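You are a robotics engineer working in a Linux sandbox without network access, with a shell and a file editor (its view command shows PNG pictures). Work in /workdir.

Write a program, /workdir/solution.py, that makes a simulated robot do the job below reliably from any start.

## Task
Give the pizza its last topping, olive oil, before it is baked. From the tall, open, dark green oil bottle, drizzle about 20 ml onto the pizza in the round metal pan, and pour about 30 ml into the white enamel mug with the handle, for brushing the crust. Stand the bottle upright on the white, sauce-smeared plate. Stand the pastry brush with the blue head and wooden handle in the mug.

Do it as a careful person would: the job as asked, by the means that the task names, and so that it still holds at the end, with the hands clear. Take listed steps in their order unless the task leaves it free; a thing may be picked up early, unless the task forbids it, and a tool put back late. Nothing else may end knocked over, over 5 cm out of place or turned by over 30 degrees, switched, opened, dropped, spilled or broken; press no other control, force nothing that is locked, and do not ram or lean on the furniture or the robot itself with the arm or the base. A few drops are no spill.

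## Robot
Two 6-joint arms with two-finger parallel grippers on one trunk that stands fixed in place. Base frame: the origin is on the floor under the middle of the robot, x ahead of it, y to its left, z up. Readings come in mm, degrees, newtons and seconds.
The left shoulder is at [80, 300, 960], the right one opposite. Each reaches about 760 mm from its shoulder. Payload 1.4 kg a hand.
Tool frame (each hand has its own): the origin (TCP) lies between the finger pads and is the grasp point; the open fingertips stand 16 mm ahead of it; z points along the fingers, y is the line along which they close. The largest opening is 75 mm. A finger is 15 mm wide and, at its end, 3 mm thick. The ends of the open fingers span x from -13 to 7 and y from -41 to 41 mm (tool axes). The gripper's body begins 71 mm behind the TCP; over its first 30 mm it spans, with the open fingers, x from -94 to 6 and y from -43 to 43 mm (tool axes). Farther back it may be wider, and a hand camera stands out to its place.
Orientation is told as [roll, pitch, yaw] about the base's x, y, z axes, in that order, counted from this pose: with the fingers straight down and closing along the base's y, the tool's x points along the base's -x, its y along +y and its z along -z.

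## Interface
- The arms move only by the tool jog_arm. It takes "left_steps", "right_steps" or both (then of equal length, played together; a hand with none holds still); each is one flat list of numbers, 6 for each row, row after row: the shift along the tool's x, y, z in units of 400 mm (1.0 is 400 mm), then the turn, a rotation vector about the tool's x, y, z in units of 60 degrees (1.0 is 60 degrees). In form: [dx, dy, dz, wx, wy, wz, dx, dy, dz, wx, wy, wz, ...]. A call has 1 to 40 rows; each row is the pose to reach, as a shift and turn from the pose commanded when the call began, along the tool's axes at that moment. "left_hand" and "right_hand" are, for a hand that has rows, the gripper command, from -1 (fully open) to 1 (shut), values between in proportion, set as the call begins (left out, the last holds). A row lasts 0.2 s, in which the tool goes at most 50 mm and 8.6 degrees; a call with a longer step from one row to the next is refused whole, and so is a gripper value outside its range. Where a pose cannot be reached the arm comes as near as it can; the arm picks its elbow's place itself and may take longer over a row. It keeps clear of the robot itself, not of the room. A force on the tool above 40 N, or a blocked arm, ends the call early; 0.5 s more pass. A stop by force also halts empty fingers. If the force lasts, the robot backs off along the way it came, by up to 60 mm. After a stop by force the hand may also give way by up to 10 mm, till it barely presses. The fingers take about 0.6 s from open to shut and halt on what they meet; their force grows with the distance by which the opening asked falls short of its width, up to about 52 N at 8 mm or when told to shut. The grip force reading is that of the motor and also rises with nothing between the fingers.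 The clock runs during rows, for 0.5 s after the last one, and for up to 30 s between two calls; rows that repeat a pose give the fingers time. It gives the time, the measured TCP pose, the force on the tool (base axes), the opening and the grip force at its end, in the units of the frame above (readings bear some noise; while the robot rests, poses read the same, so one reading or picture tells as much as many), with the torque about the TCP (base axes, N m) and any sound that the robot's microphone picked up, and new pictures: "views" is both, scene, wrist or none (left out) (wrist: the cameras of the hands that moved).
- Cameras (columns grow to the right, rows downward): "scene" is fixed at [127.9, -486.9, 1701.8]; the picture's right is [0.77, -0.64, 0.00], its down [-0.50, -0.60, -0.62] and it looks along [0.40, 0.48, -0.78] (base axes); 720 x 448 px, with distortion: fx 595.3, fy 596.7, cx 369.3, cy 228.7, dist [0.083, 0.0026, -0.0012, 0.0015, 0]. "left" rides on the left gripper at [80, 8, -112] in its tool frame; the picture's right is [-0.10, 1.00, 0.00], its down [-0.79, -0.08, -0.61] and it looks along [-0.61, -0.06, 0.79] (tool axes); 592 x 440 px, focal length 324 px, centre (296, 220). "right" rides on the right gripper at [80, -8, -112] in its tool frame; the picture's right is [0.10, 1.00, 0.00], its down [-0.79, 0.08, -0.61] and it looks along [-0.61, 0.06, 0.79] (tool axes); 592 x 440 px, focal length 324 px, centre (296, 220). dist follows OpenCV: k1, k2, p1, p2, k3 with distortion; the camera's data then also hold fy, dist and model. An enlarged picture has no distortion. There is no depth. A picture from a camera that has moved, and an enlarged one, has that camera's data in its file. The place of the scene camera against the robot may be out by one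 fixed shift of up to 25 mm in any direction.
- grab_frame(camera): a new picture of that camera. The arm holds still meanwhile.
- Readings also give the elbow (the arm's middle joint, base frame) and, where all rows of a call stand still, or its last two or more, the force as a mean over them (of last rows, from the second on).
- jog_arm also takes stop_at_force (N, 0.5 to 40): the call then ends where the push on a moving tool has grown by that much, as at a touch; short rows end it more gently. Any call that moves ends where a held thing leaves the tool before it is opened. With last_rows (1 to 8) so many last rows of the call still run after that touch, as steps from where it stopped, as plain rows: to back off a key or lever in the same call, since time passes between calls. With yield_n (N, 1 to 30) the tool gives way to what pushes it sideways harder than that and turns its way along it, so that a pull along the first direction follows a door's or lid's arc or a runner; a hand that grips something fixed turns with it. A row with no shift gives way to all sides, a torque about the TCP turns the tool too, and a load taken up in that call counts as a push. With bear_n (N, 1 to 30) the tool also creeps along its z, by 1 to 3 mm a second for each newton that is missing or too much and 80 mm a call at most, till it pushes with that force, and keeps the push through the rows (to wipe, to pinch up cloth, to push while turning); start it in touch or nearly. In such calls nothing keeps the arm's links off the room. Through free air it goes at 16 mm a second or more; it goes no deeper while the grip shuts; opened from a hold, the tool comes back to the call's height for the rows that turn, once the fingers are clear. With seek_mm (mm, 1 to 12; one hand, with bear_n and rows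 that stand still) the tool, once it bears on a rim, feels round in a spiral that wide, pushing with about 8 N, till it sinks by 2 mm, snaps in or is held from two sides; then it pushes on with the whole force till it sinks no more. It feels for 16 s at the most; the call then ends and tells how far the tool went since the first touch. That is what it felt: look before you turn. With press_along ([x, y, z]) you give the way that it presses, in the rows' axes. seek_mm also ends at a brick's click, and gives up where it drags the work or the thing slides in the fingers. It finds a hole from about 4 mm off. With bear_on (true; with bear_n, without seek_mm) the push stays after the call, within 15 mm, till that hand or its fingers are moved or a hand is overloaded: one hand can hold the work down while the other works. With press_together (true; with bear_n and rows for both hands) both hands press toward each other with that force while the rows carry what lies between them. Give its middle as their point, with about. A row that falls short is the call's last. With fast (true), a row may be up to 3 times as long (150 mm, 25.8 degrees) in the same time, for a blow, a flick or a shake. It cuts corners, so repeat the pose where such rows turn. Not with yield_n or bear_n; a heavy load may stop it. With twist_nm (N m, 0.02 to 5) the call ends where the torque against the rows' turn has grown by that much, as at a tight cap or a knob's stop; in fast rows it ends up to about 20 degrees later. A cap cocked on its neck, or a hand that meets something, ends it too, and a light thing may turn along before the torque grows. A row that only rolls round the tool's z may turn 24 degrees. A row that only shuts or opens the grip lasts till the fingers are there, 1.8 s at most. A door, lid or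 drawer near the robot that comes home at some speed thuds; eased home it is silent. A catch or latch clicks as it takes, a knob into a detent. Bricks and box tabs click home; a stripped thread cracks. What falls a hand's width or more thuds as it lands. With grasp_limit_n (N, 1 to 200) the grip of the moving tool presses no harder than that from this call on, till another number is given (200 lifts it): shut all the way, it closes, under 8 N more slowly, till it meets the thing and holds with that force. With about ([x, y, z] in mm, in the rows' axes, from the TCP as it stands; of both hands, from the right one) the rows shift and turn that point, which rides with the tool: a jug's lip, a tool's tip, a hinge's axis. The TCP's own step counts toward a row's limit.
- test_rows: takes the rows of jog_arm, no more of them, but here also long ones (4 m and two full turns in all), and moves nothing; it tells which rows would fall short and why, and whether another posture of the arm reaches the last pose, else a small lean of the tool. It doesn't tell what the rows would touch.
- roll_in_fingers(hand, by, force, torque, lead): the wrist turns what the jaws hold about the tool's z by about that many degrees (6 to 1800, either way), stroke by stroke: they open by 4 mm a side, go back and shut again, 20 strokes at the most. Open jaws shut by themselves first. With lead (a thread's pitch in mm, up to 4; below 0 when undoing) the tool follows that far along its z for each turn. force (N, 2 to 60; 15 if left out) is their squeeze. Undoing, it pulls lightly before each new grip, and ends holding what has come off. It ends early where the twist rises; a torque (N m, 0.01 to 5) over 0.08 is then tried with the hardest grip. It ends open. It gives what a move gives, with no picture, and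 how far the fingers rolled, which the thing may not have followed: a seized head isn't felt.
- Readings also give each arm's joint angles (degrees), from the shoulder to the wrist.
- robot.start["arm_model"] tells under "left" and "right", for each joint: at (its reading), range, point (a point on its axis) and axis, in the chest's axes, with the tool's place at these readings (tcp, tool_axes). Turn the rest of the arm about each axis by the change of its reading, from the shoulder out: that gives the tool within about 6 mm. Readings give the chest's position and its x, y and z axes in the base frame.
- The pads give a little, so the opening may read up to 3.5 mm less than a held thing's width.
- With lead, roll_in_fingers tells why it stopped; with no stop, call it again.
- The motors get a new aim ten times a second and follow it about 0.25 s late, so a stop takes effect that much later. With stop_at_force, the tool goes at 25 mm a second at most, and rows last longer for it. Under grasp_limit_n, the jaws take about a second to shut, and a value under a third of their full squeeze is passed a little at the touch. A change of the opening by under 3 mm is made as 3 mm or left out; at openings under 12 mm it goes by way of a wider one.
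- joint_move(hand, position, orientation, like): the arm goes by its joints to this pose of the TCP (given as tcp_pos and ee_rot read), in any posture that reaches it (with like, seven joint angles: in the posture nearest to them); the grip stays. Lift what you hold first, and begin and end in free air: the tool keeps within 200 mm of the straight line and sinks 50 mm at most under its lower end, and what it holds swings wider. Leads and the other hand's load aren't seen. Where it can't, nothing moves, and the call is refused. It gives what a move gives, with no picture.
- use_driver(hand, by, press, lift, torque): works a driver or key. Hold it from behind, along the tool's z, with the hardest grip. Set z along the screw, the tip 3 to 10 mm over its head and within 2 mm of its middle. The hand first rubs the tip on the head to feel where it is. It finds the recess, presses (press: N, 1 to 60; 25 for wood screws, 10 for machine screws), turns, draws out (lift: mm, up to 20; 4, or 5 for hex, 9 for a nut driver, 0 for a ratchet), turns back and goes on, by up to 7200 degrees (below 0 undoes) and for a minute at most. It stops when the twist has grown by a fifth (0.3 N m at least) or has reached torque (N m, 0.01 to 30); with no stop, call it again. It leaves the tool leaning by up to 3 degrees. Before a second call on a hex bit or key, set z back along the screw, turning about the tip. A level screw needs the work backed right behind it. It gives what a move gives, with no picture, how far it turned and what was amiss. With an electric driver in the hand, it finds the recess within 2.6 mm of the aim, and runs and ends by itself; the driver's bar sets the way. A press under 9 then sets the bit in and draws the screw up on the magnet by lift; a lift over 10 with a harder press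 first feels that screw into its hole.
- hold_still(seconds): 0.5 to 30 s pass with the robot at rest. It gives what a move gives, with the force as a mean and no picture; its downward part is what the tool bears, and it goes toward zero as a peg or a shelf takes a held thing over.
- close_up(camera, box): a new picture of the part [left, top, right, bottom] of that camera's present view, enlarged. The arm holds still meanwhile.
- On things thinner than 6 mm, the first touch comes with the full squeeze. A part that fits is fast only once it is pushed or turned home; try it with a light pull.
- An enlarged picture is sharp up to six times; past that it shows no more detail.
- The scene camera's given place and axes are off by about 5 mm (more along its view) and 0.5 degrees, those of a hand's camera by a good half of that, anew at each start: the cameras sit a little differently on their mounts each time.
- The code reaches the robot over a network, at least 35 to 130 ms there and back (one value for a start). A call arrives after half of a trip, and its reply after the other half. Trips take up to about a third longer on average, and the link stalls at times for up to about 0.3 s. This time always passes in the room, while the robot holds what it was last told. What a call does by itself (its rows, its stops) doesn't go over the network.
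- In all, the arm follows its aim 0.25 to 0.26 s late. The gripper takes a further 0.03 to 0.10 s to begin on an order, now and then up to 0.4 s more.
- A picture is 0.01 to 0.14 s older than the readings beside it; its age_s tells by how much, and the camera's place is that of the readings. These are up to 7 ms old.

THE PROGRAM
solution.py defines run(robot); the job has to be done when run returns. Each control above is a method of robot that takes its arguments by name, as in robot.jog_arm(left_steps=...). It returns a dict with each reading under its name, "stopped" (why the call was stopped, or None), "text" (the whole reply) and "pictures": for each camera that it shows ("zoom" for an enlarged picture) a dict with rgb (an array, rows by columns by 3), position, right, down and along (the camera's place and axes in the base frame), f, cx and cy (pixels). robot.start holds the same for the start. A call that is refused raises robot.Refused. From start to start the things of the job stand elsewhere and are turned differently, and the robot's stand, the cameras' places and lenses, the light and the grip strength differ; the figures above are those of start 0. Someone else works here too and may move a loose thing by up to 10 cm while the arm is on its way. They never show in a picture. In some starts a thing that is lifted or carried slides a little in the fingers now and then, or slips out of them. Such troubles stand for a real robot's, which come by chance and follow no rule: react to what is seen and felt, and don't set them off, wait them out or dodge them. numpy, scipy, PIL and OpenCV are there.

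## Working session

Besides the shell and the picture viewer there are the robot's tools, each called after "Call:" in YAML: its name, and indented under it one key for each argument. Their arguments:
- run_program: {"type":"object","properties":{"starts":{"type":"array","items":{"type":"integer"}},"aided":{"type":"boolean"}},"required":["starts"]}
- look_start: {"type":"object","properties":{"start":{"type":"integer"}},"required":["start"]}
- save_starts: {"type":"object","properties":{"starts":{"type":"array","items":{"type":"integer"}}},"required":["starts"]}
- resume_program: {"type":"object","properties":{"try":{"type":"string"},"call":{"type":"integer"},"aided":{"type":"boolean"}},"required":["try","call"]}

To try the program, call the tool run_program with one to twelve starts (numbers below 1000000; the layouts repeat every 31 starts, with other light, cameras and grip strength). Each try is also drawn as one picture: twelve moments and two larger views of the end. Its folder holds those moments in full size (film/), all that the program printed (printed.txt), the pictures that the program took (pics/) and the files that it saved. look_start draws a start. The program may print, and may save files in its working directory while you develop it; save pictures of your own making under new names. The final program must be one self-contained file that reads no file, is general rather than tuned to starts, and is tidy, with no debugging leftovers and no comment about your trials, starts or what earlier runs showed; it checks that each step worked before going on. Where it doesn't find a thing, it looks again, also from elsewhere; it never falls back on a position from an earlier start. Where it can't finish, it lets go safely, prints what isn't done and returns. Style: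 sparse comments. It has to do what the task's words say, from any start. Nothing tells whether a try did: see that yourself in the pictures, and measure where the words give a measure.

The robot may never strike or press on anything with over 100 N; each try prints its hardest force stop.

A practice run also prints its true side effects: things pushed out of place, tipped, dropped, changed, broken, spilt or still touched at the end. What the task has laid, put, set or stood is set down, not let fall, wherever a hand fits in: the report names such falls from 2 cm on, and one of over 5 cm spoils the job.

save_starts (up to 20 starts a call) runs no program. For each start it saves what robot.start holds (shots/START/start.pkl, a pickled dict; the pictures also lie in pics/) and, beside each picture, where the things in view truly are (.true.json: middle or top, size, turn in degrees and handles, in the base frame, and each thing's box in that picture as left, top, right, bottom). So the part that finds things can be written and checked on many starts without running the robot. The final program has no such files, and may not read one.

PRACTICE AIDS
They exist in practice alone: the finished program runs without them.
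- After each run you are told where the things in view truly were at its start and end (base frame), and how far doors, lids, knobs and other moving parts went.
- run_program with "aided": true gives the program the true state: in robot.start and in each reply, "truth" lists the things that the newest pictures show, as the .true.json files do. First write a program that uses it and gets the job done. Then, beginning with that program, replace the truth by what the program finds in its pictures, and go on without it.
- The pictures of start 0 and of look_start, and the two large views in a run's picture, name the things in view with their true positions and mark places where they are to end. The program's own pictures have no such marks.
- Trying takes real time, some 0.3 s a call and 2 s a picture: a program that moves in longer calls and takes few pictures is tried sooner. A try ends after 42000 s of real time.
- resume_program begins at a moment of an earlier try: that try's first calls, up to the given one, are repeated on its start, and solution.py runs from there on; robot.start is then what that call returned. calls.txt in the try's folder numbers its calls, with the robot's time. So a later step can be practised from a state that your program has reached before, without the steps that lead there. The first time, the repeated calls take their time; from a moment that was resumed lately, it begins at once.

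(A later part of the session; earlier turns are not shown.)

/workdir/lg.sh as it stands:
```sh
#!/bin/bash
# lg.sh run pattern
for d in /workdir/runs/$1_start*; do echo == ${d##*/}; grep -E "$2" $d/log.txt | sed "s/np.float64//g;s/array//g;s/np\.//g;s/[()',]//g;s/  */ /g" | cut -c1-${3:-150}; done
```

```bash
cd /workdir/src; cat job.py dbg.py x8.py x9.py
```

```text
DOSES = {"pan": 20.0, "mug": 30.0}
LINES = (-45.0, 50.0, 0.0, 25.0, -20.0)
OIL_WEIGHT = 0.009


def extra_tilt(amount):
    """Degrees past the onset at which one stroke gives this many millilitres."""
    return 1.6 + (max(amount, 0.8) / 3.1) ** (1 / 2.3)


class Job(Carrier):
    def __init__(self, robot):
        super().__init__(robot)
        # The bottle's pose in the tool as last seen, its label's print, and the headings and heights from which to gauge.
        self.seen, self.print, self.angles = None, None, [(108.0, 150.0), (122.0, 185.0), (96.0, 165.0), (130.0, 135.0)]
        # Millilitres in the bottle at first and at the last gauging; the stroke that is not gauged yet; the tilt's error.
        self.full, self.volume, self.unbooked, self.bias = None, None, None, 0.0
        self.strokes = {name: [] for name in DOSES}

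    def later_worth(self, arm, grip):
        """How well both pours and the landing go with this grip."""
        space = self.low_space(arm, "bottle")
        with holding(arm, inv(grip), *LOADS["bottle"]):
            value = worth(choose(plate_options(space, self.at["plate"][:3, 3], inv(grip)))) + 0.15
            for name in DOSES:
                if value > -0.5:
                    value = min(value, worth(choose(tipping_options(space, name, self.at[name][:3, 3], inv(grip), 84.0))) + 0.45)
        return value

    def take_bottle(self):
        for attempt in range(7):
            grips = [(arm, side_grip(pitch)) for arm in self.arms for pitch in (12.0, 16.0, 20.0, 23.0)]
            grips = [(arm, grip, value) for arm, grip in grips for value in [self.later_worth(arm, grip)] if value > -0.5]
            if not grips:
                raise Failure("no arm reaches the pizza, the mug and the plate with the bottle")

            def best_grasp(B):
                found = [(choose(grasp_options(self.low_space(arm, "bottle"), B, grip)), arm, value) for arm, grip, value in grips]
                return max(((min(worth(way), value) + 0.1 * (worth(way) + value), arm, way) for way, arm, value in found),
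                           key=lambda option: option[0])

            value, arm, way = best_grasp(self.at["bottle"])
            moves = itertools.product(range(-60, 121, 30), range(-120, 121, 30), (0.0, -22.0, 22.0, -45.0, 45.0))
            if worth(way) < 0.15 and attempt < 4 and self.shift(
                    "bottle", moves, list(neck_grips()), (20.0, 34.0), lambda B: best_grasp(B)[0] - max(0.0, value)):
                continue
            if way is None:
                break
            if self.pick(arm, "bottle", way[1][0], (55.0, 67.0), way[1][1]):
                self.print = None
                return self.lift(100.0)
        raise Failure("could not take the bottle")

    def gauge(self):
        """Show the bottle to the other camera: notes how it sits in the hand, and gives the oil in it."""
        arm, eye, s = self.holder, self.other(self.holder), SIDE[self.holder.hand]
        B = standing([480.0, 0.0, self.table + 110.0, 65.0 * s])
        for turn, height in self.angles * 2:
            q, target = arm.solve(B @ inv(self.inside))[0], apply(B, height * UP)
            if self.meet(arm, [q], target, (25.0, 3.0), (275.0, 25.0), ([turn * s], 6.0)):
                arm.follow([q], rest=3)
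                views = [self.picture(eye, target, zoom, True) for zoom in (1.0, 2.0)[bool(self.print):]]
                if self.print:
                    found, score = fit_held(self.print.score, views, arm.tool() @ self.seen, self.frame, 45, 0.7)
                else:
                    found, score = fit_held(bottle_score, views, arm.tool() @ self.inside, self.frame, 30, 3.0)
                if score > (0.45 if self.print else 0.2):
                    self.refit(inv(arm.tool()) @ found)
                    level = oil_level(views[-1], found @ self.frame, np.arange(70.0, 215.0, 0.2))
                    volume = level and volume_under(UP, level)
                    if volume and (self.volume is None or -9.0 < self.volume - volume < 70.0):
                        self.print = self.print or Print(views[-1], found @ self.frame)
                        return volume
            self.angles.append(self.angles.pop(0))
        raise Failure("cannot see the oil's level")

    def refit(self, seen):
        """Follow a slide of the bottle between the fingers."""
        middle, turn = GRIP_HEIGHT * UP, rotvec(self.inside[:3, :3].T @ seen[:3, :3])[1]
        self.seen, slide = seen, (apply(inv(self.inside) @ seen, middle) - middle) * [1, 0, 1]
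        if np.linalg.norm(slide) > 3.0 or abs(turn) > 1.5:
            self.inside = self.inside @ pose(ry(turn), middle + slide) @ shifted(-middle)
            self.holder.hold(self.inside, BOTTLE_BALLS, self.holder.weight, LOADS["bottle"][2])

    def has_slid(self):
        grip = inv(self.inside)
        return np.linalg.norm((grip - self.steps[-1])[:3, 3]) > 24.0 or angle(grip, self.steps[-1]) > 7.0

    def measure(self):
        """Gauge the bottle, and book what the last stroke took from it."""
        volume = self.gauge()
        if self.unbooked:
            (name, extra), amount = self.unbooked, self.volume - volume
            self.strokes[name].append(amount)
            self.bias += 0.6 * (extra - extra_tilt(amount) - self.bias)
            self.holder.weight -= OIL_WEIGHT * amount
        self.full, self.volume, self.unbooked = self.full or volume, volume, None

    def stroke(self, name, extra):
        """Tip the bottle this far past the onset for a second, unless the vessel has moved by then."""
        arm, volume = self.holder, self.full - sum(map(sum, self.strokes.values()))
        line = LINES[len(self.strokes[name]) % len(LINES)] * (name == "pan")

        def plan():
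            best = choose(tipping_options(self.low_space(arm), name, self.at[name][:3, 3], self.inside, onset_tilt(volume, 90.0), line))
            return best and (best[0], ([best[1].at(*stage) @ inv(self.inside) for stage in best[1].stages()], best[1]))

        planned, (_, tip) = self.hover(name, plan)
        by, tilt = self.at[name] @ inv(planned), onset_tilt(volume, tip.spin) + extra
        joints = lambda tilt, across: arm.solve(by @ tip.at(tilt, across) @ inv(self.inside))[0]
        tilt_of = lambda T: math.degrees(math.acos(min(1.0, T[2] @ self.inside[:, 2])))
        first, last, roll = joints(tilt, -1.0), joints(tilt, 1.0), np.eye(6)[5]
        roll /= tilt_of(arm.pose_at(first + roll)) - tilt_of(arm.pose_at(first))
        tilts, across = np.linspace(0.0, tilt - 20.0, 14), -1.0
        try:
            arm.follow([joints(t, across) for t in tilts] + [first - 9.0 * roll], speed=0.6, ease=5, rest=2)
            if self.still_there(name, [self.other(arm)], planned):
                late = tilt_of(arm.pose_at(arm.aim)) - tilt_of(arm.tool())
                time = np.arange(0.2, 3.7, 0.2)
                turns = np.interp(time, [0.0, 0.8, 1.4, 2.4, 3.2], [-9.0, late - 2.5, late, late, -9.0])
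                self.unbooked, across = (name, extra), 1.0
                arm.play(first + np.outer(turns, roll) + np.outer(time / time[-1], last - first), rest=6)
        finally:
            back = tilts[tilts <= tilt_of(arm.tool())][::-1]
            arm.follow([joints(t, across * t / tilts[-1] if across > 0.0 else across) for t in back], speed=0.6)

    def dose(self, name):
        """Pour in strokes, gauging the bottle after each, till the amount is there."""
        for _ in range(16):
            if self.holder is None:
                self.take_bottle()
            if self.unbooked or not self.print:
                self.measure()
            wanted = DOSES[name] - sum(self.strokes[name])
            if wanted < 2.5:
                return print(f"{name}: {sum(self.strokes[name]):.1f} ml of oil")
            if self.has_slid():
                self.put_back()
            else:
                share = 1.0 if wanted < 9.5 else 0.52 if self.strokes["pan"] else 0.37
                self.stroke(name, extra_tilt(share * wanted) + self.bias)
        raise Failure("the oil does not run")

    def put_bottle(self):
        if self.holder is None:
            self.take_bottle()
        arm, eye = self.holder, self.other(self.holder)
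        for _ in range(4):
            planned, (down, out) = self.hover(
                "plate", lambda: choose(plate_options(self.low_space(arm), self.at["plate"][:3, 3], self.inside)))
            arm.glide(down[1], speed=0.4)
            if self.still_there("plate", [eye], planned):
                break
            arm.glide(down[0], speed=0.4)
        else:
            raise Failure("the plate does not stay in its place")
        self.set_down(steps_at(self.at["plate"] @ inv(planned), out))
        self.travel(arm, REST)
        self.locate("bottle")
        if np.linalg.norm((self.at["bottle"] - self.at["plate"])[:2, 3]) > 50.0:
            raise Failure("the bottle is not on the plate")

    def take_brush(self):
        for attempt in range(7):
            options = []
            for arm in self.arms:
                spaces = self.low_space(arm, None, BRUSH_GAP), self.low_space(arm)
                for cost, steps in brush_grips((-58.0, -25.0), (0.0, -15.0, 15.0, -30.0, -42.0), (0.0, -14.0, 14.0)):
                    into = functools.cache(functools.partial(
                        lambda *what: worth(choose(mug_options(*what))), spaces[1], self.at["mug"][:3, 3], inv(steps[-1])))
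                    options.append((cost, spaces[0], into, (arm, steps)))

            def best_grasp(K):
                def rate(space, into, steps, enough):
                    value = ease(space, steps_at(K, steps), enough)
                    return min(value, into()) if value > 0.0 else value
                return choose((cost, functools.partial(rate, space, into, way[1]), way) for cost, space, into, way in options)

            way = best_grasp(self.at["brush"])
            moves = itertools.product(range(-180, 61, 30), range(-90, 91, 30), range(-90, 91, 30))
            grips = list(brush_grips((15.0, -15.0), range(-45, 46, 15), range(-30, 31, 15)))
            if worth(way) < 0.05 and attempt < 5 and self.shift(
                    "brush", moves, grips, (8.0, 24.0), lambda K: worth(best_grasp(K)) - max(0.0, worth(way))):
                continue
            if way is None:
                break
            arm, steps = way[1]
            if self.pick(arm, "brush", steps, (8.0, 24.0)):
                return self.withdraw(arm, steps_at(self.home, steps))
        raise Failure("could not take the brush")

    def put_brush(self):
        self.take_brush()
        arm, eye = self.holder, self.other(self.holder)

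        def plan():
            with holding(arm, self.inside, NOTHING, 0.0):
                return choose(mug_options(self.low_space(arm), self.at["mug"][:3, 3], self.inside))

        for _ in range(4):
            planned, (poses, _) = self.hover("mug", plan)
            arm.settle()
            expected = arm.tool() @ self.inside
            found = fit_held_brush(self.picture(eye, self.sight("mug"), of_load=True), self.table, expected, inv(self.inside))
            if found is None:
                raise Failure("cannot see the brush in the hand")
            if np.linalg.norm(apply(found, BRUSH_TIP) - apply(expected, BRUSH_TIP)) < 12.0:
                break
            self.inside = inv(arm.tool()) @ found
            arm.hold(self.inside, *LOADS["brush"])
        poses = steps_at(self.at["mug"] @ inv(planned), poses)
        arm.glide(poses[1], speed=0.4)
        arm.settle()
        arm.glide(poses[2], speed=0.3)
        arm.settle(2.5, 2)
        self.at["brush"], self.missing, self.holder = standing([*self.at["mug"][:2, 3], self.home[2, 3], 0.0]), "brush", None
        arm.unload()
        arm.open(50.0, rows=6)
        arm.glide(poses[3], speed=0.4)
        arm.open(75.0)
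        self.travel(arm, REST)
        for n in range(4):
            target = self.sight("mug") + 30.0 * UP
            if n == 0 or self.watch(eye, target, (35.0, 10.0), (400.0, 50.0), ([n * 120.0], 40.0)):
                if brush_in_mug(self.picture(eye, target), self.at["mug"][:3, 3]):
                    self.missing = None
                    return
        raise Failure("the brush is not in the mug")


def run(robot):
    job = Job(robot)
    todo = [("find the things", job.survey), ("drizzle oil onto the pizza", lambda: job.dose("pan")),
            ("pour oil into the mug", lambda: job.dose("mug")), ("stand the bottle on the plate", job.put_bottle),
            ("stand the brush in the mug", job.put_brush)]
    for attempt in range(10):
        try:
            if attempt:
                job.recover()
            while todo and attempt < 7:
                todo[0][1]()
                del todo[0]
            if job.table is not None:
                job.rest()
            break
        except (Failure, robot.Refused) as trouble:
            print("Trouble:", trouble)
    print("Not done: " + "; ".join(step for step, _ in todo) if todo else "Done.")


import pickle, time as _time
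np.set_printoptions(precision=1, suppress=True, linewidth=170)
REC = {'views': [], 'notes': []}
LOGF = open('log.txt', 'w')
def log(*a):
    print(*a, file=LOGF); LOGF.flush()
def note(tag, **k):
    REC['notes'].append((tag, len(REC['views']), k))
_look = Arm.look
def _traced(self, *a, **k):
    import sys
    v = _look(self, *a, **k)
    v.n = len(REC['views']); f = sys._getframe(1); names = []
    while f and len(names) < 4:
        names.append(f.f_code.co_name); f = f.f_back
    REC['views'].append(dict(v=v, by=names, clock=self.clock, truth=REC.get('truth')))
    return v
Arm.look = _traced
class Spy:
    def __init__(s, robot): s.r = robot; s.start = robot.start; s.Refused = robot.Refused; s.n = 0; REC['truth0'] = REC['truth'] = robot.start.get('truth'); REC['calls'] = []
    def __getattr__(s, n):
        f = getattr(s.r, n)
        def g(**k):
            r = f(**k); s.n += 1
            if r.get('truth'): REC['truth'] = r['truth']
            REC['calls'].append((n, k, {a: b for a, b in r.items() if a != 'pictures'}))
            return r
        return g
def dump(arms):
    out = dict(REC); out.pop('arm', 0); out['views'] = []
    for e in REC['views']:
        v = e['v']
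        out['views'].append(dict(hand=v.arm.hand, q=v.q, told=v.told, T=v.T, f=v.f, centre=v.centre, by=e['by'], clock=e['clock'], truth=e['truth'], sig=v.rgb[::97, ::89].copy()))
    out['error'] = {a.hand: a.error for a in arms}; out['mount'] = {a.hand: a.mount for a in arms}
    pickle.dump(out, open('rec.pkl', 'wb'))


def traced(cls, name, show=lambda a, r: r):
    f = getattr(cls, name) if isinstance(cls, type) else globals()[name]
    def g(*a, **k):
        t = _time.process_time()
        try:
            r = f(*a, **k)
        except Failure as e:
            log(name, 'RAISED', e); raise
        log(name, show(a, r), 'n%d' % len(REC['views']), 'c%d' % len(REC['calls']), 'cpu%.1f' % (_time.process_time() - t)); return r
    if isinstance(cls, type): setattr(cls, name, g)
    else: globals()[name] = g
pz = lambda T: None if T is None else np.r_[T[:3, 3], heading_of(T[:, 0])]
J = lambda: REC['arm']
def true(name):
    return [(t['centre'], t['yaw'], t['tilt']) for t in REC.get('truth') or () if name in t['name']]
traced(None, 'fit_bottle', lambda a, r: (pz(r[0]), round(r[1], 2)))
traced(None, 'find_brush', lambda a, r: (pz(r[0]), round(r[1], 2)))
traced(None, 'fit_held', lambda a, r: (note('gauge', B=a[2], labels=a[3], C=r[0]) or '', apply(inv(a[2]) @ r[0], GRIP_HEIGHT * UP) - GRIP_HEIGHT * UP, rotvec((inv(a[2]) @ r[0])[:3, :3]), round(r[1], 2)))
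traced(None, 'fit_held_brush', lambda a, r: (note('brush', K=a[2], grip=a[3], F=r) or '', r is not None and (apply(r, BRUSH_TIP) - apply(a[2], BRUSH_TIP), rotvec((inv(a[2]) @ r)[:3, :3]), '%.2f %.2f' % (brush_score(a[0], a[1], a[2], 0), brush_score(a[0], a[1], r, 0))), pz(a[2]), true('brush')))
traced(None, 'brush_in_mug', lambda a, r: (r, '%.2f' % max(brush_score(a[0], a[1][2], mug_way(a[1], h, l)[-1], a[1][2] + 85) for h in range(0, 360, 5) for l in (30, 34, 38, 42))))
traced(None, 'oil_level')
traced(Bench, 'recognise', lambda a, r: (a[1], pz(r)))
traced(Bench, 'survey', lambda a, r: (a[0].table, {n: pz(T) for n, T in a[0].at.items()}))
traced(Bench, 'watch', lambda a, r: (a[1].hand, r, a[1].aim))
traced(Carrier, 'pick', lambda a, r: (a[1].hand, a[2], r, a[1].gap))
traced(Carrier, 'shift', lambda a, r: (a[1], r))
traced(Carrier, 'set_down', lambda a, r: (a[0].load, pz(a[0].at[a[0].load]), true(a[0].load)))
traced(Carrier, 'put_back'); traced(Carrier, 'recover')
traced(Arm, 'settle', lambda a, r: (a[0].hand, a[0].clock, a[0].tool()[:3, 3], a[0].miss()))
traced(Arm, 'glide', lambda a, r: (a[0].hand, a[0].clock, a[0].tool()[:3, 3], a[0].miss()))
traced(Arm, 'open', lambda a, r: (a[0].hand, a[0].clock, a[0].gap, a[0].miss()))
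traced(Arm, 'weigh', lambda a, r: a[0].weight)
traced(Job, 'measure', lambda a, r: ('V %.1f' % a[0].volume, {n: np.array(s) for n, s in a[0].strokes.items()}, 'bias %.2f' % a[0].bias, inv(a[0].inside)[:3, 3], a[0].holder.clock))
_play = Arm.play
def _spied(self, rows, ease=2, rest=0):
    if rest != 6:
        return _play(self, rows, ease, rest)
    import sys
    v = sys._getframe(1).f_locals; job = v['self']; tip = v['tip']
    row = dict(name=v['name'], extra=v['extra'], late=v['late'], tilt=v['tilt'], volume=v['volume'], spin=tip.spin, spot=tip.spot, heading=tip.heading, off=self.aim - self.joints(), miss=self.miss(), q=self.aim,
               inside=job.inside, seen=job.seen, grip=job.steps[-1], roll=v['roll'][5], lip=apply(self.tool() @ job.inside, TALL * UP), foot=job.at[v['name']][:3, 3], truth=true('bottle'), bias=job.bias, hand=self.hand)
    if v['name'] == 'mug' and not job.strokes['mug'] and REC.get('stream'):
        _play(self, rows[:9], 2, 0); job.other(self).look(job.sight('mug') + 30 * UP, 2.0)
        REC['scene'] = self.robot.grab_frame(camera='scene')['pictures']['scene']; row['peak'] = self.tool() @ job.inside; row['peak_truth'] = true('bottle')
        _play(self, rows[12:], 2, 6)
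    else:
        _play(self, rows, ease, rest)
    row['after'] = v['tilt_of'](self.pose_at(self.aim)) - v['tilt_of'](self.tool()); row['off_after'] = self.aim - self.joints()
    note('stroke', **row); log('STROKE', row['name'], 'extra %.2f late %.2f after %.2f skew %.0f' % (row['extra'], row['late'], row['after'], 90 - abs(tip.spin)), tip.spot - row['foot'], row['miss'], self.clock)
Arm.play = _spied
_init = Job.__init__
def _caught(self, robot):
    REC['arm'] = self; _init(self, robot)
Job.__init__ = _caught
_run = run
def run(robot):
    robot = Spy(robot)
    REC['stream'] = any('bottle' in t['name'] and np.allclose(t['centre'][:2], STREAM, atol=1.5) for t in robot.start.get('truth') or ())
    try:
        _run(robot)
    finally:
        dump(J().arms)
STREAM = [489.0, -184.0]
```

```bash
cd /workdir/src; cat find.py; cat ../t27.py ../off.py
```

```text
# Rims: radius, height over the table, and the brightness across them from inside to outside.
RIMS = {"pan": (180.6, 44.0, (-0.5, 1.0, -0.5)), "plate": (99.3, 19.0, (1.0, 0.0, -1.0)),
        "mug": (43.0, 78.0, (0.5, -1.0, 0.5))}


def edge_field(log, free, blur):
    """Edge directions as doubled angles, with a strength that saturates."""
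    soft = cv2.GaussianBlur(log, (0, 0), max(0.8, blur / 2.0))
    gx, gy = cv2.Sobel(soft, -1, 1, 0) / 8.0, cv2.Sobel(soft, -1, 0, 1) / 8.0
    xx, yy, xy = (gx * gx).mean(2), (gy * gy).mean(2), (gx * gy).mean(2)
    size = np.sqrt(xx + yy) + 1e-6
    weight = cv2.erode(free, np.ones((5, 5))) / (size * (size + 0.03 / max(1.0, blur / 1.6)))
    return cv2.GaussianBlur(np.dstack([(xx - yy) * weight, 2.0 * xy * weight]), (0, 0), blur)


def grid(middle, half, step):
    across = np.arange(-round(half / step), round(half / step) + 1) * step
    return np.dstack(np.meshgrid(middle[0] + across, middle[1] + across))


def spread(view, image, xy, z):
    """The picture laid onto a level grid, and where it was seen."""
    uv = view.project(np.dstack([xy, np.full(xy.shape[:2], z)])).astype(np.float32)
    return cv2.remap(image, uv, None, cv2.INTER_LINEAR), cv2.remap(view.free, uv, None, cv2.INTER_LINEAR)


def peaks(score, count, apart):
    score, found = score.copy(), []
    for _ in range(count):
        i, j = np.unravel_index(score.argmax(), score.shape)
        found.append((i, j))
        score[max(0, i - apart):i + apart + 1, max(0, j - apart):j + apart + 1] = -9.0
    return found


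def ring(centre, radius, count=90):
    turn = np.arange(count) * 2.0 * math.pi / count
    return centre + radius * np.c_[np.cos(turn), np.sin(turn), np.zeros(count)]


def rim_points(name, view, foot, reach):
    """Where a rim shows within reach (mm) of its expected place: ring indices, pixels, normals, count in view."""
    radius, height, profile = RIMS[name]
    uv = view.project(ring(foot + height * UP, radius))
    along = unit(np.roll(uv, -1, 0) - np.roll(uv, 1, 0))
    normal = np.c_[-along[:, 1], along[:, 0]]
    pixel = view.f / np.linalg.norm(foot + height * UP - view.T[:3, 3])
    side, far = int(4 * max(2.0, 2.6 * pixel)), int(4 * max(2.0, reach * pixel))
    offsets = np.arange(-far - side, far + side + 1) / 4.0
    grey = cv2.GaussianBlur(view.log.mean(2), (0, 0), max(0.6, side / 16.0))
    across = sample(grey, uv[:, None] + normal[:, None] * offsets[:, None])
    answer = sum(w * across[:, k * side:k * side + 2 * far + 1] for k, w in enumerate(profile))
    best, seen = answer.argmax(1), sample(view.free, uv) > 0.99
    good = seen & (answer.max(1) > 0.07) & (best > 0) & (best < 2 * far)
    return np.flatnonzero(good), (uv + normal * offsets[best + side, None])[good], normal[good], seen.sum()


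def rim_misses(name, view, foot, points):
    """Pixel misses, and their derivative by the camera's turn and shift and by the foot point."""
    radius, height, _ = RIMS[name]
    rim, normal = ring(foot + height * UP, radius)[points[0]], points[2]
    uv, away = view.project(rim), rim - view.T[:3, 3]
    pull = np.c_[normal * view.f, -(normal * (uv - view.centre)).sum(1)] @ view.T[:3, :3].T / (away @ view.T[:3, 2:3])
    return ((uv - points[1]) * normal).sum(1), np.c_[np.cross(pull, away), -pull, pull]


def fit_rim(name, views, foot, loose):
    """The fitted foot point and the share of the visible rim that agrees with it."""
    level, share = foot[2], 0.0
    for reach in (8.0, 6.0, 4.0):
        marks = [(view, rim_points(name, view, foot, reach)) for view in views]
        if sum(len(points[0]) for _, points in marks) < 20:
            return foot, 0.0
        for _ in range(4):
            rows = [np.c_[rim_misses(name, view, foot, points)] * np.linalg.norm(foot - view.T[:3, 3]) / view.f
                    for view, points in marks]
            miss, J = np.vstack(rows)[:, 0], np.vstack(rows)[:, 7:]
            weighted = J.T / (1.0 + (4.0 * miss / reach) ** 2)
            foot = foot - np.linalg.solve(weighted @ J + np.diag([0.01, 0.01, loose**-2]),
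                                          weighted @ miss + UP * (foot[2] - level) / loose**2)
        share = (abs(miss) < 1.5).sum() / (sum(points[3] for _, points in marks) + 10.0)
    return foot, share


def rim_candidates(name, views, middle, half, count):
    radius, height, _ = RIMS[name]
    xy = grid(middle, half + radius, 3.0)
    field, seen = 0.0, 0.0
    for view in views:
        log, free = spread(view, view.log, xy, middle[2] + height)
        field, seen = field + edge_field(log, free, 1.2), seen + free
    x, y = grid((0.0, 0.0), radius + 6.0, 3.0).transpose(2, 0, 1)
    r = np.hypot(x, y) + 1e-6
    band = np.exp(-((r - radius) / 3.0) ** 2)
    band /= band.sum()
    blend = lambda image, kernel: cv2.filter2D(np.ascontiguousarray(image), -1, kernel, borderType=cv2.BORDER_CONSTANT)
    score = blend(field[..., 0], band * (x * x - y * y) / r**2) + blend(field[..., 1], band * 2 * x * y / r**2)
    score /= blend(seen, band) + 0.25 * math.sqrt(len(views))
    score[abs(xy - middle[:2]).max(2) > half] = -9.0
    return [(np.array([*xy[i, j], middle[2]]), score[i, j]) for i, j in peaks(score, count, 6)]


# The bottle's sections: height, outer half-width, squareness. Its labels are on the -y and +y faces.
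SECTIONS = np.array([[0, 29, 4.8], [4, 31, 4.8], [192, 31, 4.8], [202, 28.5, 3.6], [215, 20.5, 2.4], [228, 13.6, 2],
                     [288, 13.6, 2]])
TALL, WALL, BOTTOM = 288.0, 3.0, 8.0
LABELS = ((-1.0, 25.5, (89.0, 165.0), (20.0, 165.0)), (1.0, 22.0, (37.0, 144.5), (37.0, 144.5)))


def section(z, inset=0.0, count=72):
    half, power = (np.interp(z, SECTIONS[:, 0], column) for column in SECTIONS.T[1:])
    way = ring(np.zeros(3), 1.0, count)
    return way * (half - inset) / (abs(way) ** power).sum(1, keepdims=True) ** (1.0 / power) + z * UP


def face_at(x):
    return 31.0 * (1.0 - abs(x / 31.0) ** 4.8) ** (1 / 4.8)


def shell(heights, inset):
    """Points, normals and upward tangents of the glass, section by section."""
    points = np.array([section(z, inset) for z in heights])
    up = unit(np.array([section(z + 1.0, inset) - section(z - 1.0, inset) for z in heights]))
    return points, unit(np.cross(np.roll(points, -1, 1) - np.roll(points, 1, 1), up)), up


SHELLS = shell(np.arange(10.0, 284.0, 7.0), 0.0), shell(np.arange(14.0, 190.0, 10.0), WALL)


def bottle_edges(eye):
    """Points and directions of the edges that show from the eye, all in the bottle's frame."""
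    parts = []
    for points, normals, up in SHELLS:
        facing, rows = abs((normals * unit(eye - points)).sum(2)), np.arange(len(points))
        left = np.cross(eye, points)[..., 2] > 0.0
        for side in (left, ~left):
            pick = np.where(side, facing, 9.0).argmin(1)
            parts.append(np.c_[points[rows, pick], up[rows, pick]][facing[rows, pick] < 0.15])
    for z, count in ((1.5, 36), (TALL, 12)):
        loop = section(z, count=count)
        loop = np.c_[loop, unit(np.roll(loop, -1, 0) - np.roll(loop, 1, 0))]
        parts.append(loop[(loop[:, :2] @ eye[:2] > 0.0) | (z == TALL)])
    for side, half, levels, (low, high) in LABELS:
        if side * eye[1] - 31.0 > 0.2 * abs(eye[0]):
            parts.append([[x, side * face_at(x), z, 1, 0, 0] for z in levels for x in np.linspace(4.0 - half, half - 4.0, 12)])
            parts.append([[x, side * face_at(x), z, 0, 0, 1] for x in (-half, half) for z in np.linspace(low + 4, high - 4, 14)])
    return np.hsplit(np.vstack(parts), 2)


def edge_votes(view, points, ways, blur):
    """How well the picture's edges follow the given ones (blur in pixels), and which of them are in view."""
    if blur not in view.fields:
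        view.fields[blur] = np.dstack([edge_field(view.log, view.free, blur), view.free])
    uv = view.project(points)
    x, y = np.moveaxis(unit(view.project(points + ways) - uv), -1, 0)
    field = sample(view.fields[blur], uv)
    return field[..., 0] * (y * y - x * x) - field[..., 1] * 2.0 * x * y, field[..., 2]


def bottle_score(views, B, blur, shifts=np.zeros((1, 3))):
    """Mean edge agreement of the bottle at pose B, for each shift; blur in mm."""
    votes, seen = 0.0, 40.0
    for view in views:
        points, ways = bottle_edges(apply(inv(B), view.T[:3, 3]))
        pixels = blur * view.f / np.linalg.norm(apply(B, 140.0 * UP) - view.T[:3, 3])
        pixels = 1.5 ** max(0, round(math.log(pixels, 1.5)))
        vote, free = edge_votes(view, apply(B, points) + shifts[:, None], ways @ B[:3, :3].T, pixels)
        votes, seen = votes + vote.sum(1), seen + free.sum(1)
    return votes / seen


def climb(score, steps, rounds=4):
    """The offsets from zero, found by a shrinking pattern search, at which the score is highest."""
    x, best = np.zeros(len(steps)), score(np.zeros(len(steps)))
    for size in 0.5 ** np.arange(rounds):
        for _ in range(8):
            before = x
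            for step in np.diag(steps) * size:
                for trial in (x + step, x - step):
                    value = score(trial)
                    if value > best:
                        x, best = trial, value
                        break
            if x is before:
                break
            value = score(2.0 * x - before)
            if value > best:
                x, best = 2.0 * x - before, value
    return x, best


def standing(x):
    return pose(rz(x[3]), x[:3])


def fit_bottle(views, B, reach=0.0, turns=(0.0,)):
    """The pose and score of a standing bottle near B."""
    views = [view for view in views if sample(view.free, view.project(apply(B, np.outer([20, 80, 140, 200], UP)))).any()]
    if not views:
        return B, 0.0
    shifts = np.c_[grid((0.0, 0.0), reach, 3.0).reshape(-1, 2), np.zeros((2 * round(reach / 3.0) + 1) ** 2)]
    scores = np.array([bottle_score(views, B @ standing([0, 0, 0, turn]), 2.5, shifts) for turn in turns])
    fits = []
    for k in np.argsort(-scores.max(1))[:3]:
        C = shifted(shifts[scores[k].argmax()]) @ B @ standing([0, 0, 0, turns[k]])
        for blur in (2.5, 1.0):
            held = lambda x: 0.002 * (C[2, 3] + x[2] - B[2, 3]) ** 2
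            x, score = climb(lambda x: bottle_score(views, C @ standing(x), blur)[0] - held(x), [blur, blur, 1.0, 2 * blur], 3)
            C = C @ standing(x)
        fits.append((C, score))
    return max(fits, key=lambda fit: fit[1])


def tint(view, table, weights, low, high):
    """A 0..1 map of one colour contrast, counted from the table's own colour."""
    contrast = cv2.GaussianBlur(view.log, (0, 0), 0.7) @ np.float32(weights)
    patch, free = spread(view, contrast, grid((560.0, 60.0), 500.0, 10.0), table)
    bright = spread(view, view.log.min(2), grid((560.0, 60.0), 500.0, 10.0), table)[0][free > 0.99]
    neutral = np.median(patch[free > 0.99][bright >= np.median(bright)]) if len(bright) > 30 else 0.0
    return np.clip((contrast - np.clip(neutral, -0.15, 0.15) - low) / (high - low), 0.0, 1.0).astype(np.float32)


def find_bottle(views, middle, half):
    xy, green, seen = grid(middle, half, 5.0), 0.0, 3.0
    for view in views:
        image = tint(view, middle[2], (-0.6, 1.0, -0.4), 0.06, 0.16)
        for z in (25.0, 60.0, 100.0, 140.0, 180.0, 210.0):
            value, free = spread(view, image, xy, middle[2] + z)
            green, seen = green + value * free, seen + free
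    score = cv2.GaussianBlur(green / seen, (0, 0), 3.0)
    places = [(i, j) for i, j in peaks(score, 3, 8) if score[i, j] > 0.7 * score.max()]
    fits = [fit_bottle(views, shifted([*xy[i, j], middle[2]]), 27.0, np.arange(0.0, 360.0, 12.0)) for i, j in places]
    return max(fits, key=lambda fit: fit[1]) if fits else (shifted(middle), 0.0)


def brush_masks(u, v):
    """Weights for wood and for blue at places along and across the brush; its head is at +u."""
    box = lambda low, high, half: (np.clip(np.minimum(u - low, high - u) / 3.0 + 0.5, 0, 1)
                                   * np.clip((half - abs(v)) / 3.0 + 0.5, 0, 1))
    masks = []
    for low, high, half in ((-102.0, 44.0, 9.0), (44.0, 103.0, 18.0)):
        inner, outer = box(low, high, half), box(low - 10.0, high + 10.0, half + 12.0)
        masks.append(inner / inner.sum() - (outer - inner) / (outer - inner).sum())
    return masks


def brush_tints(view, table):
    wood = tint(view, table, (1, 0, -1), 0.15, 0.35) * (1.0 - tint(view, table, (1, -1, 0), 0.45, 0.6))
    return np.dstack([wood, tint(view, table, (0, -1, 1), 0.18, 0.33)]) - 0.5


def find_brush(views, middle, half, near=None):
    """The pose of a lying brush and its score. If it is known to lie near a pose, a part of it will do."""
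    z, maps = middle[2] + 6.0, [brush_tints(view, middle[2]) for view in views]

    def mosaic(xy):
        total, seen = 0.0, 0.02
        for view, image in zip(views, maps):
            value, free = spread(view, image, xy, z)
            weight = free * (400.0 / np.linalg.norm(np.dstack([xy, np.full(free.shape, z)]) - view.T[:3, 3], axis=2)) ** 2
            total, seen = total + value * weight[..., None], seen + weight
        return (total / seen[..., None]).astype(np.float32), seen > 0.1

    xy, best = grid(middle, half + 110.0, 4.0), (-1.0, middle[:2], 0.0)
    image, kernel = mosaic(xy)[0], grid((0.0, 0.0), 120.0, 4.0)
    for yaw in np.arange(0.0, 360.0, 6.0) if near is None else heading_of(near[:, 0]) + np.arange(-12.0, 13.0, 6.0):
        masks = brush_masks(*(kernel @ rz(yaw)[:2, :2]).transpose(2, 0, 1))
        wood, blue = (cv2.filter2D(image[..., k].copy(), -1, masks[k], borderType=cv2.BORDER_CONSTANT) for k in (0, 1))
        score = np.maximum(wood, 0.0) * (0.4 + np.maximum(blue, 0.0)) * (abs(xy - middle[:2]).max(2) <= half)
        if score.max() > best[0]:
            best = (score.max(), xy.reshape(-1, 2)[score.argmax()], yaw)
    B, xy = standing([*best[1], z, best[2]]), grid(best[1], 135.0, 1.5)
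    image, seen = mosaic(xy)
    moved = lambda x: B @ standing([x[0], x[1], 0.0, x[2]])
    masks_at = lambda C: np.dstack(brush_masks(*((xy - C[:2, 3]) @ C[:2, :2]).transpose(2, 0, 1)))
    x, score = climb(lambda x: (image * masks_at(moved(x))).sum(), [3.0, 2.0, 2.0])
    in_view = 0.5 * abs(masks_at(moved(x)))[seen].sum()
    return moved(x), score / max(in_view, 1.7 if near is None else 0.6)


def brush_score(view, table, K, lowest):
    """How well wood and blue show, above the lowest height, where a raised brush at the pose K would have them."""
    if "brush" not in view.fields:
        view.fields["brush"] = brush_tints(view, table) * view.free[..., None]
    u, v = np.meshgrid(np.arange(-112.0, 114.0, 3.0), np.arange(-30.0, 31.0, 2.0))
    side = unit(np.cross(K[:3, 0], K[:3, 3] - view.T[:3, 3]))
    points = K[:3, 3] + u[..., None] * K[:3, 0] + v[..., None] * side * (0.5 + 0.5 * abs(side @ K[:3, 1]))
    return (sample(view.fields["brush"], view.project(points)) * np.dstack(brush_masks(u, v)))[points[..., 2] > lowest].sum()


def fit_held_brush(view, table, K, grip):
    """The pose, near K, of a brush that may have turned and slid between the fingers; None if it is not seen."""
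    moved = lambda x: K @ grip @ pose(ry(x[0]), np.zeros(3)) @ inv(grip) @ shifted(x[1:])
    score = lambda x: brush_score(view, table, moved(x), table) - abs(x) @ [0.008, 0.006, 0.008, 0.008]
    starts = np.array(list(itertools.product(range(-40, 41, 4), range(-32, 33, 8), (-4, 0, 4), [0])), float)
    start = max(starts, key=score)
    step, value = climb(lambda x: score(start + x), [2.0, 4.0, 3.0, 3.0], 3)
    return moved(start + step) if value > 0.2 else None


def clutter_map(views, middle, half):
    """A function that gives 0 for places on the bare table and up to 1 elsewhere."""
    xy, layers = grid(middle, half, 5.0), []
    for view in views:
        log, free = spread(view, cv2.GaussianBlur(view.log, (0, 0), 1.0), xy, middle[2])
        near = np.linalg.norm(xy - view.T[:2, 3], axis=2) < 2.5 * (view.T[2, 3] - middle[2])
        seen = near & (cv2.erode(free, np.ones((3, 3))) > 0.99)
        if seen.sum() > 500:
            odd = log - np.median(log[seen & (log.min(2) >= np.median(log.min(2)[seen]))], axis=0)
            edges = np.linalg.norm(cv2.morphologyEx(log, cv2.MORPH_GRADIENT, np.ones((3, 3))), axis=2)
            layers.append(np.where(seen, np.minimum(1.0, edges + np.ptp(odd, axis=2) + 0.15 * abs(odd.mean(2))), np.nan))
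    bare = 1.0 - np.ma.median(np.ma.masked_invalid(layers), axis=0).filled(1.0).astype(np.float32)
    return lambda points: 1.0 - sample(bare, (points[..., :2] - xy[0, 0]) / 5.0)
"""Kinematic dry run of the job with true poses."""
from t22 import *
import traceback
class Dry:
    def __init__(s,i,w,err=None):
        s.w=w; J=s.J=S.Job(FakeRobot(0)); J.table=740.; s.ev=[]; s.low=99; s.t=0; s.gap=[999,999]; s.V=430.; s.slide=0
        J.at=dict(pan=S.shifted(w['pan']),plate=S.shifted(w['plate']),mug=S.shifted(w['mug']),bottle=w['B'],brush=w['K'])
        J.clutter=lambda p:np.zeros(len(p))
        J.recognise=lambda n,v,h,m=None:J.at[n]
        J.picture=lambda *a,**k:None
        def fit_held(score,views,B,*a):
            return B@S.shifted([0,0,-s.slide]),.9
        S.fit_held=fit_held
        def lvl(*a):
            if J.unbooked: s.V-=3.1*(J.unbooked[1]-1.6)**2.3
            return s.V
        S.oil_level=lvl; vu=S.__dict__.setdefault('_vu',S.volume_under); S.volume_under=lambda up,h:h if up is S.UP else vu(up,h)
        class P:
            def __init__(*a):pass
            score=None
        S.Print=P; S.fit_held_brush=lambda v,t,K,g:K; S.brush_in_mug=lambda *a:True
        for a in J.arms:
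            if err is not None: a.error=err[a.hand]
            a.aim=S.REST.copy(); a.ordered=a.motors(a.aim)
            def send(orders,a=a,**k):
                a.ordered=orders[-1]; s.t+=.6+.2*len(orders); o=J.other(a); so=S.balls(o.hand,o.ordered,o.gap)
                for q in orders[::2]:
                    g=S.gaps(S.balls(a.hand,q,a.gap),so).min(); s.gap[0]=min(s.gap[0],g)
                if f'{a.hand}_hand' in k:
                    g=(1-k[f'{a.hand}_hand'])*37.5; z=a.pose_at(a.aim)[2,3]
                    a.gap=g if g>1 else 15 if z<800 else 61 if z<930 else 27
            a.send=send; a.joints=lambda a=a:a.aim; a.tool=lambda a=a:a.pose_at(a.aim); a.weigh=lambda:None; a.look=None; a.settle=lambda *x,**k:None
            a.miss=lambda:np.array([0,0,-9.])
        for n in ('shift','watch','reach','put_back','hover'):
            def wrap(*x,f=getattr(J,n),n=n,**k):
                b=dict(J.at); t=time.time(); r=f(*x,**k)
                if n=='shift': m=x[0]; s.ev.append(f"shift {m}:{r} {(J.at[m]-b[m])[:2,3].round()} {S.angle(J.at[m],b[m]):.0f}")
                elif n=='reach':
                    T=x[2][-1]; s.ev.append(f"{x[0].hand[0]}{T[2,3]:.0f}p{np.degrees(np.arcsin(-T[2,2])):.0f}")
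                elif n=='put_back': s.ev.append('back%.0f'%np.linalg.norm((J.at['bottle']-J.home)[:2,3]))
                elif n=='hover':
                    p=r[1][1]
                    if isinstance(p,S.Tipping): s.ev.append('%s%.0f,%.0f,%.0f'%(x[0][0],np.linalg.norm((p.spot-J.at[x[0]][:3,3])[:2]),p.spot[2]-740,90-abs(p.spin)))
                elif not r: s.ev.append('NOWATCH')
                return r
            setattr(J,n,wrap)
if __name__=='__main__':
  seed=int(sys.argv[1]); rng=np.random.default_rng(seed); S.print=lambda *a:None
  if os.environ.get('GH'): S.GRIP_HEIGHT=float(os.environ['GH'])
  errs=[pickle.load(open(f,'rb'))['error'] for f in glob.glob('runs/01[3-9]*/rec.pkl')]
  for i in [int(a) for a in sys.argv[2:]] or range(31):
    w=world(i)
    if seed>1:
        k=rng.choice(['B','K','K','B','mug','plate'])
        for _ in range(100):
            d=S.rz(rng.uniform(0,360))[:,0]*rng.uniform(50,100); n=S.shifted(d)@w[k] if k in 'BK' else w[k]+d
            R=dict(B=45,K=60,mug=60,plate=100,pan=182); P=lambda v:v[:2,3] if v.ndim==2 else v[:2]
            if all(np.linalg.norm(P(n)-P(w[o]))>R[k]+R[o] for o in R if o!=k) and (i==26 or P(n)[0]>w['pan'][0]-360): w[k]=n; print(k,d[:2].round(),end=' '); break
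    D=Dry(i,w,errs[rng.integers(len(errs))] if seed else None); t=time.time(); D.slide=float(os.environ.get('SL',0))
    try:
        D.J.dose('pan'); D.J.dose('mug'); D.J.put_bottle(); D.J.put_brush(); D.J.rest(); r='ok'
    except S.Failure as e: r='FAIL '+str(e)
    print(i,r,*D.ev,'gap %.0f sim %.0f cpu %.0f'%(D.gap[0],D.t,time.time()-t),flush=True)
"""Offline access to recorded tries."""
import sys,glob,pickle,json,os,types,time
import numpy as np,cv2
from mont import mont
np.set_printoptions(precision=1,suppress=True,linewidth=170)
def build(*names):
    m=types.ModuleType('sol'); src=''.join(open(f'/workdir/src/{n}.py').read() for n in names if os.path.exists(f'/workdir/src/{n}.py'))
    open('/tmp/sol_off.py','w').write(src); exec(compile(src,'/tmp/sol_off.py','exec'),m.__dict__); return m
S=build('kin','arm','calib','plan','find','moves','oil','bench','carry','job')
def truth(i):
    th={}
    for c in ('left','right','scene'):
        for t in json.load(open(f'/workdir/shots/{i%31}/pics/000_{c}.true.json'))['things']: th[t['name']]=t
    return th
class FakeRobot:
    def __init__(s,i=0): s.start=pickle.load(open(f'/workdir/shots/{i}/start.pkl','rb'))
    class Refused(Exception): pass
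def arms_of(rec=None,i=0):
    r=FakeRobot(i); A=[S.Arm(r,h) for h in S.SIDE]
    if rec:
        for a in A: a.error=rec['error'][a.hand].copy(); a.mount=rec['mount'][a.hand]
    return A
def load(d,sel=None):
    if not os.path.isdir(d): d=sorted(glob.glob(f'/workdir/runs/*_start{d}'))[-1]
    rec=pickle.load(open(d+'/rec.pkl','rb')); A=arms_of(rec)
    fs=[f for f in sorted(glob.glob(d+'/pics/*.png')) if not os.path.basename(f).startswith('000_')]
    assert len(fs)>=len(rec['views']),(len(fs),len(rec['views']))
    V=[]
    for k,(e,f) in enumerate(zip(rec['views'],fs)):
        if sel and not sel(k,e): V.append(None); continue
        rgb=np.ascontiguousarray(cv2.imread(f)[:,:,::-1]); assert (rgb[::97,::89]==e['sig']).all(),f
        a=A[e['hand']=='right']; T=e['told']; a.read=e['q']
        v=S.View(a,dict(rgb=rgb,f=e['f'],cx=e['centre'][0]+.5,cy=e['centre'][1]+.5,right=T[:3,0],down=T[:3,1],along=T[:3,2],position=T[:3,3]))
        v.T=e['T']; v.file=f; v.by=e['by']; v.n=k; v.clock=e['clock']; v.truth=e['truth']; V.append(v)
    rec['dir']=d; rec['start']=int(d.split('start')[-1])
    return rec,A,V
def bgr(v): return np.ascontiguousarray(v.rgb[:,:,::-1])
def dots(im,uv,col=(0,0,255),s=1,r=1):
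    for u in np.reshape(uv,(-1,2)):
        if np.isfinite(u).all() and abs(u).max()<5e3: cv2.circle(im,(int(round(((u[0]+.5)*s-.5)*8)),int(round(((u[1]+.5)*s-.5)*8))),int(r*8),col,-1,cv2.LINE_AA,3)
    return im
def label(im,t): cv2.putText(im,str(t),(5,18),0,0.55,(0,255,255),1); return im
def show(ims,cols=3,scale=1,name='a'): cv2.imwrite(f'/workdir/v/{name}.png',mont(ims,cols,scale))
def mugc(t):
    a=np.radians(t['yaw']); return np.array(t['centre'][:2])-16*np.array([np.cos(a),np.sin(a)])
```

```bash
cd /workdir; ./lg.sh 014 "put_back|RAISED|recognise|measure" 170 | head -120
```

```text
== 014_start0
recognise pan [699.2 50.1 740.5 0. ] n18 c40 cpu1.8
recognise plate [ 688.4 -257.7 740.6 0. ] n18 c40 cpu1.7
recognise mug [415.1 -44.8 740.8 0. ] n18 c40 cpu1.5
recognise bottle [ 526.8 -293.8 741.9 -53.8] n18 c40 cpu12.4
recognise brush [ 555.9 362. 746.7 -112.8] n18 c40 cpu2.4
recognise bottle [ 524.2 -295.1 740.9 -54.5] n20 c45 cpu0.6
recognise bottle [ 524.5 -295.2 740.7 -54. ] n22 c50 cpu0.7
recognise bottle [ 524.6 -295.3 740.9 -54.5] n24 c57 cpu0.5
measure V 433.9 {pan: [] dtype=float64 mug: [] dtype=float64} bias 0.00 [ -1.1 0. 138. ] 141.6 n26 c66 cpu1.7
recognise pan [702.7 51.2 741.5 0. ] n27 c69 cpu0.1
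recognise pan [702.9 50.9 741.6 0. ] n28 c71 cpu0.1
measure V 425.1 {pan: [8.8] mug: [] dtype=float64} bias -0.07 [ 0. 0. 150.3] 183.3 n29 c77 cpu0.4
recognise pan [701.9 49.7 740.8 0. ] n30 c80 cpu0.1
recognise pan [701.7 49.6 740.9 0. ] n31 c82 cpu0.1
measure V 412.7 {pan: [ 8.8 12.4] mug: [] dtype=float64} bias -0.38 [ 0. 0. 150.3] 222.0 n32 c88 cpu0.4
recognise mug [416.1 -47.6 741.2 0. ] n33 c91 cpu0.1
recognise mug [416.1 -47.6 741.2 0. ] n34 c93 cpu0.1
measure V 401.5 {pan: [ 8.8 12.4] mug: [11.2]} bias -0.21 [ 0. 0. 150.3] 259.7 n35 c99 cpu0.5
recognise mug [415.9 -47.5 741.1 0. ] n36 c102 cpu0.1
recognise mug [415.8 -47.3 741.4 0. ] n37 c104 cpu0.1
measure V 387.9 {pan: [ 8.8 12.4] mug: [11.2 13.6]} bias -0.36 [ -2. 0. 155.2] 297.8 n38 c110 cpu0.4
recognise mug [416.3 -47.2 741.2 0. ] n39 c113 cpu0.1
recognise mug [416.3 -47.2 741.3 0. ] n40 c115 cpu0.1
measure V 387.8 {pan: [ 8.8 12.4] mug: [11.2 13.6 0.1]} bias 0.06 [ -0.8 0. 167.3] 336.4 n41 c121 cpu0.4
recognise plate [ 691.1 -264.1 741.2 0. ] n42 c123 cpu0.1
put_back RAISED no free place for the bottle
recognise plate [ 693.1 -262.8 741. 0. ] n43 c128 cpu0.1
put_back RAISED no free place for the bottle
recover RAISED no free place for the bottle
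recognise plate [ 693. -263. 741.4 0. ] n44 c130 cpu0.1
put_back RAISED no free place for the bottle
recover RAISED no free place for the bottle
recognise plate [ 689.7 -266.1 741.4 0. ] n45 c132 cpu0.1
put_back RAISED no free place for the bottle
recover RAISED no free place for the bottle
recognise plate [ 689.3 -266.6 741.1 0. ] n46 c134 cpu0.1
put_back RAISED no free place for the bottle
recover RAISED no free place for the bottle
recognise plate [ 692.9 -263.9 741.5 0. ] n47 c136 cpu0.1
put_back RAISED no free place for the bottle
recover RAISED no free place for the bottle
recognise plate [ 688.9 -265.1 741. 0. ] n48 c138 cpu0.1
put_back RAISED no free place for the bottle
recover RAISED no free place for the bottle
recognise plate [ 691.7 -262.5 741.1 0. ] n49 c140 cpu0.1
put_back RAISED no free place for the bottle
recover RAISED no free place for the bottle
recognise plate [ 688.9 -265.4 741.5 0. ] n50 c142 cpu0.1
put_back RAISED no free place for the bottle
recover RAISED no free place for the bottle
recognise plate [ 689.2 -265.4 741.1 0. ] n51 c144 cpu0.1
put_back RAISED no free place for the bottle
recover RAISED no free place for the bottle
== 014_start19
recognise pan [675.4 60.1 742.9 0. ] n18 c40 cpu1.8
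recognise plate [ 647. -268. 743.6 0. ] n18 c40 cpu1.6
recognise mug [371.5 74.6 743.9 0. ] n18 c40 cpu1.6
recognise bottle [ 474.3 -182.6 744.5 -10.3] n18 c40 cpu8.4
recognise brush [ 583.4 354.2 749.5 -164.2] n18 c40 cpu2.5
recognise bottle [ 475.5 -181. 745.7 -13.8] n20 c45 cpu0.5
recognise bottle [ 474.7 -181.3 745.5 -14. ] n22 c52 cpu0.6
recognise bottle [ 473.8 -183.6 744.5 -14. ] n24 c59 cpu0.6
measure V 491.0 {pan: [] dtype=float64 mug: [] dtype=float64} bias 0.00 [ 4.9 0. 138.6] 145.9 n26 c69 cpu1.5
recognise pan [675.2 63.1 742.9 0. ] n27 c72 cpu0.1
recognise pan [675.3 63.3 743.3 0. ] n28 c74 cpu0.1
measure V 484.9 {pan: [6.1] mug: [] dtype=float64} bias 0.07 [ 4.9 0. 138.6] 185.8 n29 c80 cpu0.3
recognise pan [674.6 61.6 743.2 0. ] n30 c83 cpu0.1
recognise pan [674.5 62.2 743.4 0. ] n31 c85 cpu0.1
measure V 478.5 {pan: [6.1 6.4] mug: [] dtype=float64} bias 0.12 [ 4.9 0. 138.6] 222.2 n32 c91 cpu0.3
recognise pan [675.1 63.2 743. 0. ] n33 c94 cpu0.0
recognise pan [675. 63.1 742.8 0. ] n34 c96 cpu0.1
measure V 467.8 {pan: [ 6.1 6.4 10.7] mug: [] dtype=float64} bias -0.03 [ 4.9 0. 138.6] 259.4 n35 c102 cpu0.4
recognise mug [370.6 73.4 743.7 0. ] n36 c105 cpu0.1
recognise mug [370.6 73.4 743.8 0. ] n37 c107 cpu0.1
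measure V 458.7 {pan: [ 6.1 6.4 10.7] mug: [9.2]} bias 0.22 [ 4.9 0. 138.6] 291.2 n39 c116 cpu0.4
recognise mug [370.4 73.1 743.6 0. ] n40 c119 cpu0.1
recognise mug [370.5 73.3 743.6 0. ] n41 c121 cpu0.1
measure V 448.9 {pan: [ 6.1 6.4 10.7] mug: [9.2 9.8]} bias 0.27 [ 1.6 0. 138.8] 322.7 n42 c127 cpu0.4
recognise mug [370.7 73.3 743.7 0. ] n43 c130 cpu0.1
recognise mug [370.7 73.2 743.7 0. ] n44 c132 cpu0.1
measure V 441.9 {pan: [ 6.1 6.4 10.7] mug: [9.2 9.8 7. ]} bias 0.20 [ 1.6 0. 138.8] 354.3 n45 c138 cpu0.4
recognise mug [370.7 73.2 743.6 0. ] n46 c141 cpu0.1
recognise mug [370.7 73.3 743.6 0. ] n47 c143 cpu0.1
measure V 436.3 {pan: [ 6.1 6.4 10.7] mug: [9.2 9.8 7. 5.7]} bias 0.10 [ 1.6 0. 138.8] 385.9 n48 c149 cpu0.4
recognise plate [ 650.2 -266.1 743.5 0. ] n49 c152 cpu0.1
recognise plate [ 650.3 -266.4 743.2 0. ] n50 c154 cpu0.1
recognise bottle [ 650.5 -262.9 748.2 7. ] n52 c171 cpu3.7
recognise brush [ 586.7 358. 749.5 -164.5] n53 c174 cpu0.1
recognise brush [ 587.5 358. 749.5 -164.5] n54 c180 cpu0.1
recognise brush [ 465.3 324.3 749.5 -164.2] n55 c200 cpu0.1
recognise brush [ 464.7 323.8 749.5 -164.5] n56 c202 cpu0.1
recognise mug [371.5 76.2 744. 0. ] n57 c212 cpu0.1
recognise mug [370.6 77.2 743.7 0. ] n59 c220 cpu0.1
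== 014_start20
recognise pan [688.4 64. 739.1 0. ] n18 c40 cpu1.8
recognise plate [ 685.9 -255.6 738.7 0. ] n18 c40 cpu1.6
recognise mug [386.5 115.7 739.8 0. ] n18 c40 cpu1.3
recognise bottle [ 402.9 -278.7 740.7 75.2] n18 c40 cpu9.5
recognise brush [481.7 340.7 745.2 27.7] n18 c40 cpu2.3
recognise bottle [ 404.5 -276.8 738.9 75. ] n20 c45 cpu0.6
recognise bottle [ 404.7 -277. 737.9 74.2] n22 c48 cpu0.6
recognise bottle [ 400.8 -283.5 741.7 49.8] n24 c70 cpu0.7
recognise bottle [ 400.4 -282.6 742.9 50.8] n26 c73 cpu0.6
recognise bottle [ 400.6 -283. 743.4 51.2] n28 c80 cpu0.6
measure V 366.1 {pan: [] dtype=float64 mug: [] dtype=float64} bias 0.00 [ -1.9 0. 143.1] 193.6 n30 c91 cpu1.6
recognise pan [687.1 66. 738.7 0. ] n31 c94 cpu0.1
recognise pan [687.2 66. 738.6 0. ] n32 c96 cpu0.1
measure V 356.7 {pan: [9.4] mug: [] dtype=float64} bias -0.09 [ 1.1 0. 162.3] 234.2 n33 c102 cpu0.4
put_back None n33 c115 cpu0.5
recognise bottle [ 407. -279.7 742.4 48. ] n35 c120 cpu0.6
recognise bottle [ 406.8 -278.9 742.4 46. ] n37 c126 cpu0.5
recognise bottle [ 406.7 -279.8 742.9 42.5] n39 c129 cpu0.6
measure V 353.8 {pan: [9.4] mug: [] dtype=float64} bias -0.09 [ -2.5 0. 143.9] 320.1 n41 c137 cpu1.6
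recognise pan [686.7 65.2 739. 0. ] n42 c140 cpu0.1
recognise pan [686.6 65.1 738.6 0. ] n43 c142 cpu0.1
measure V 342.3 {pan: [ 9.4 11.5] mug: [] dtype=float64} bias -0.38 [ -2.5 0. 143.9] 359.6 n44 c148 cpu0.4
recognise mug [386. 114.2 739.6 0. ] n45 c151 cpu0.1
recognise mug [386.1 114.2 739.7 0. ] n46 c153 cpu0.1
measure V 329.7 {pan: [ 9.4 11.5] mug: [12.6]} bias -0.28 [ -1.9 0. 146.2] 393.1 n47 c159 cpu0.4
```

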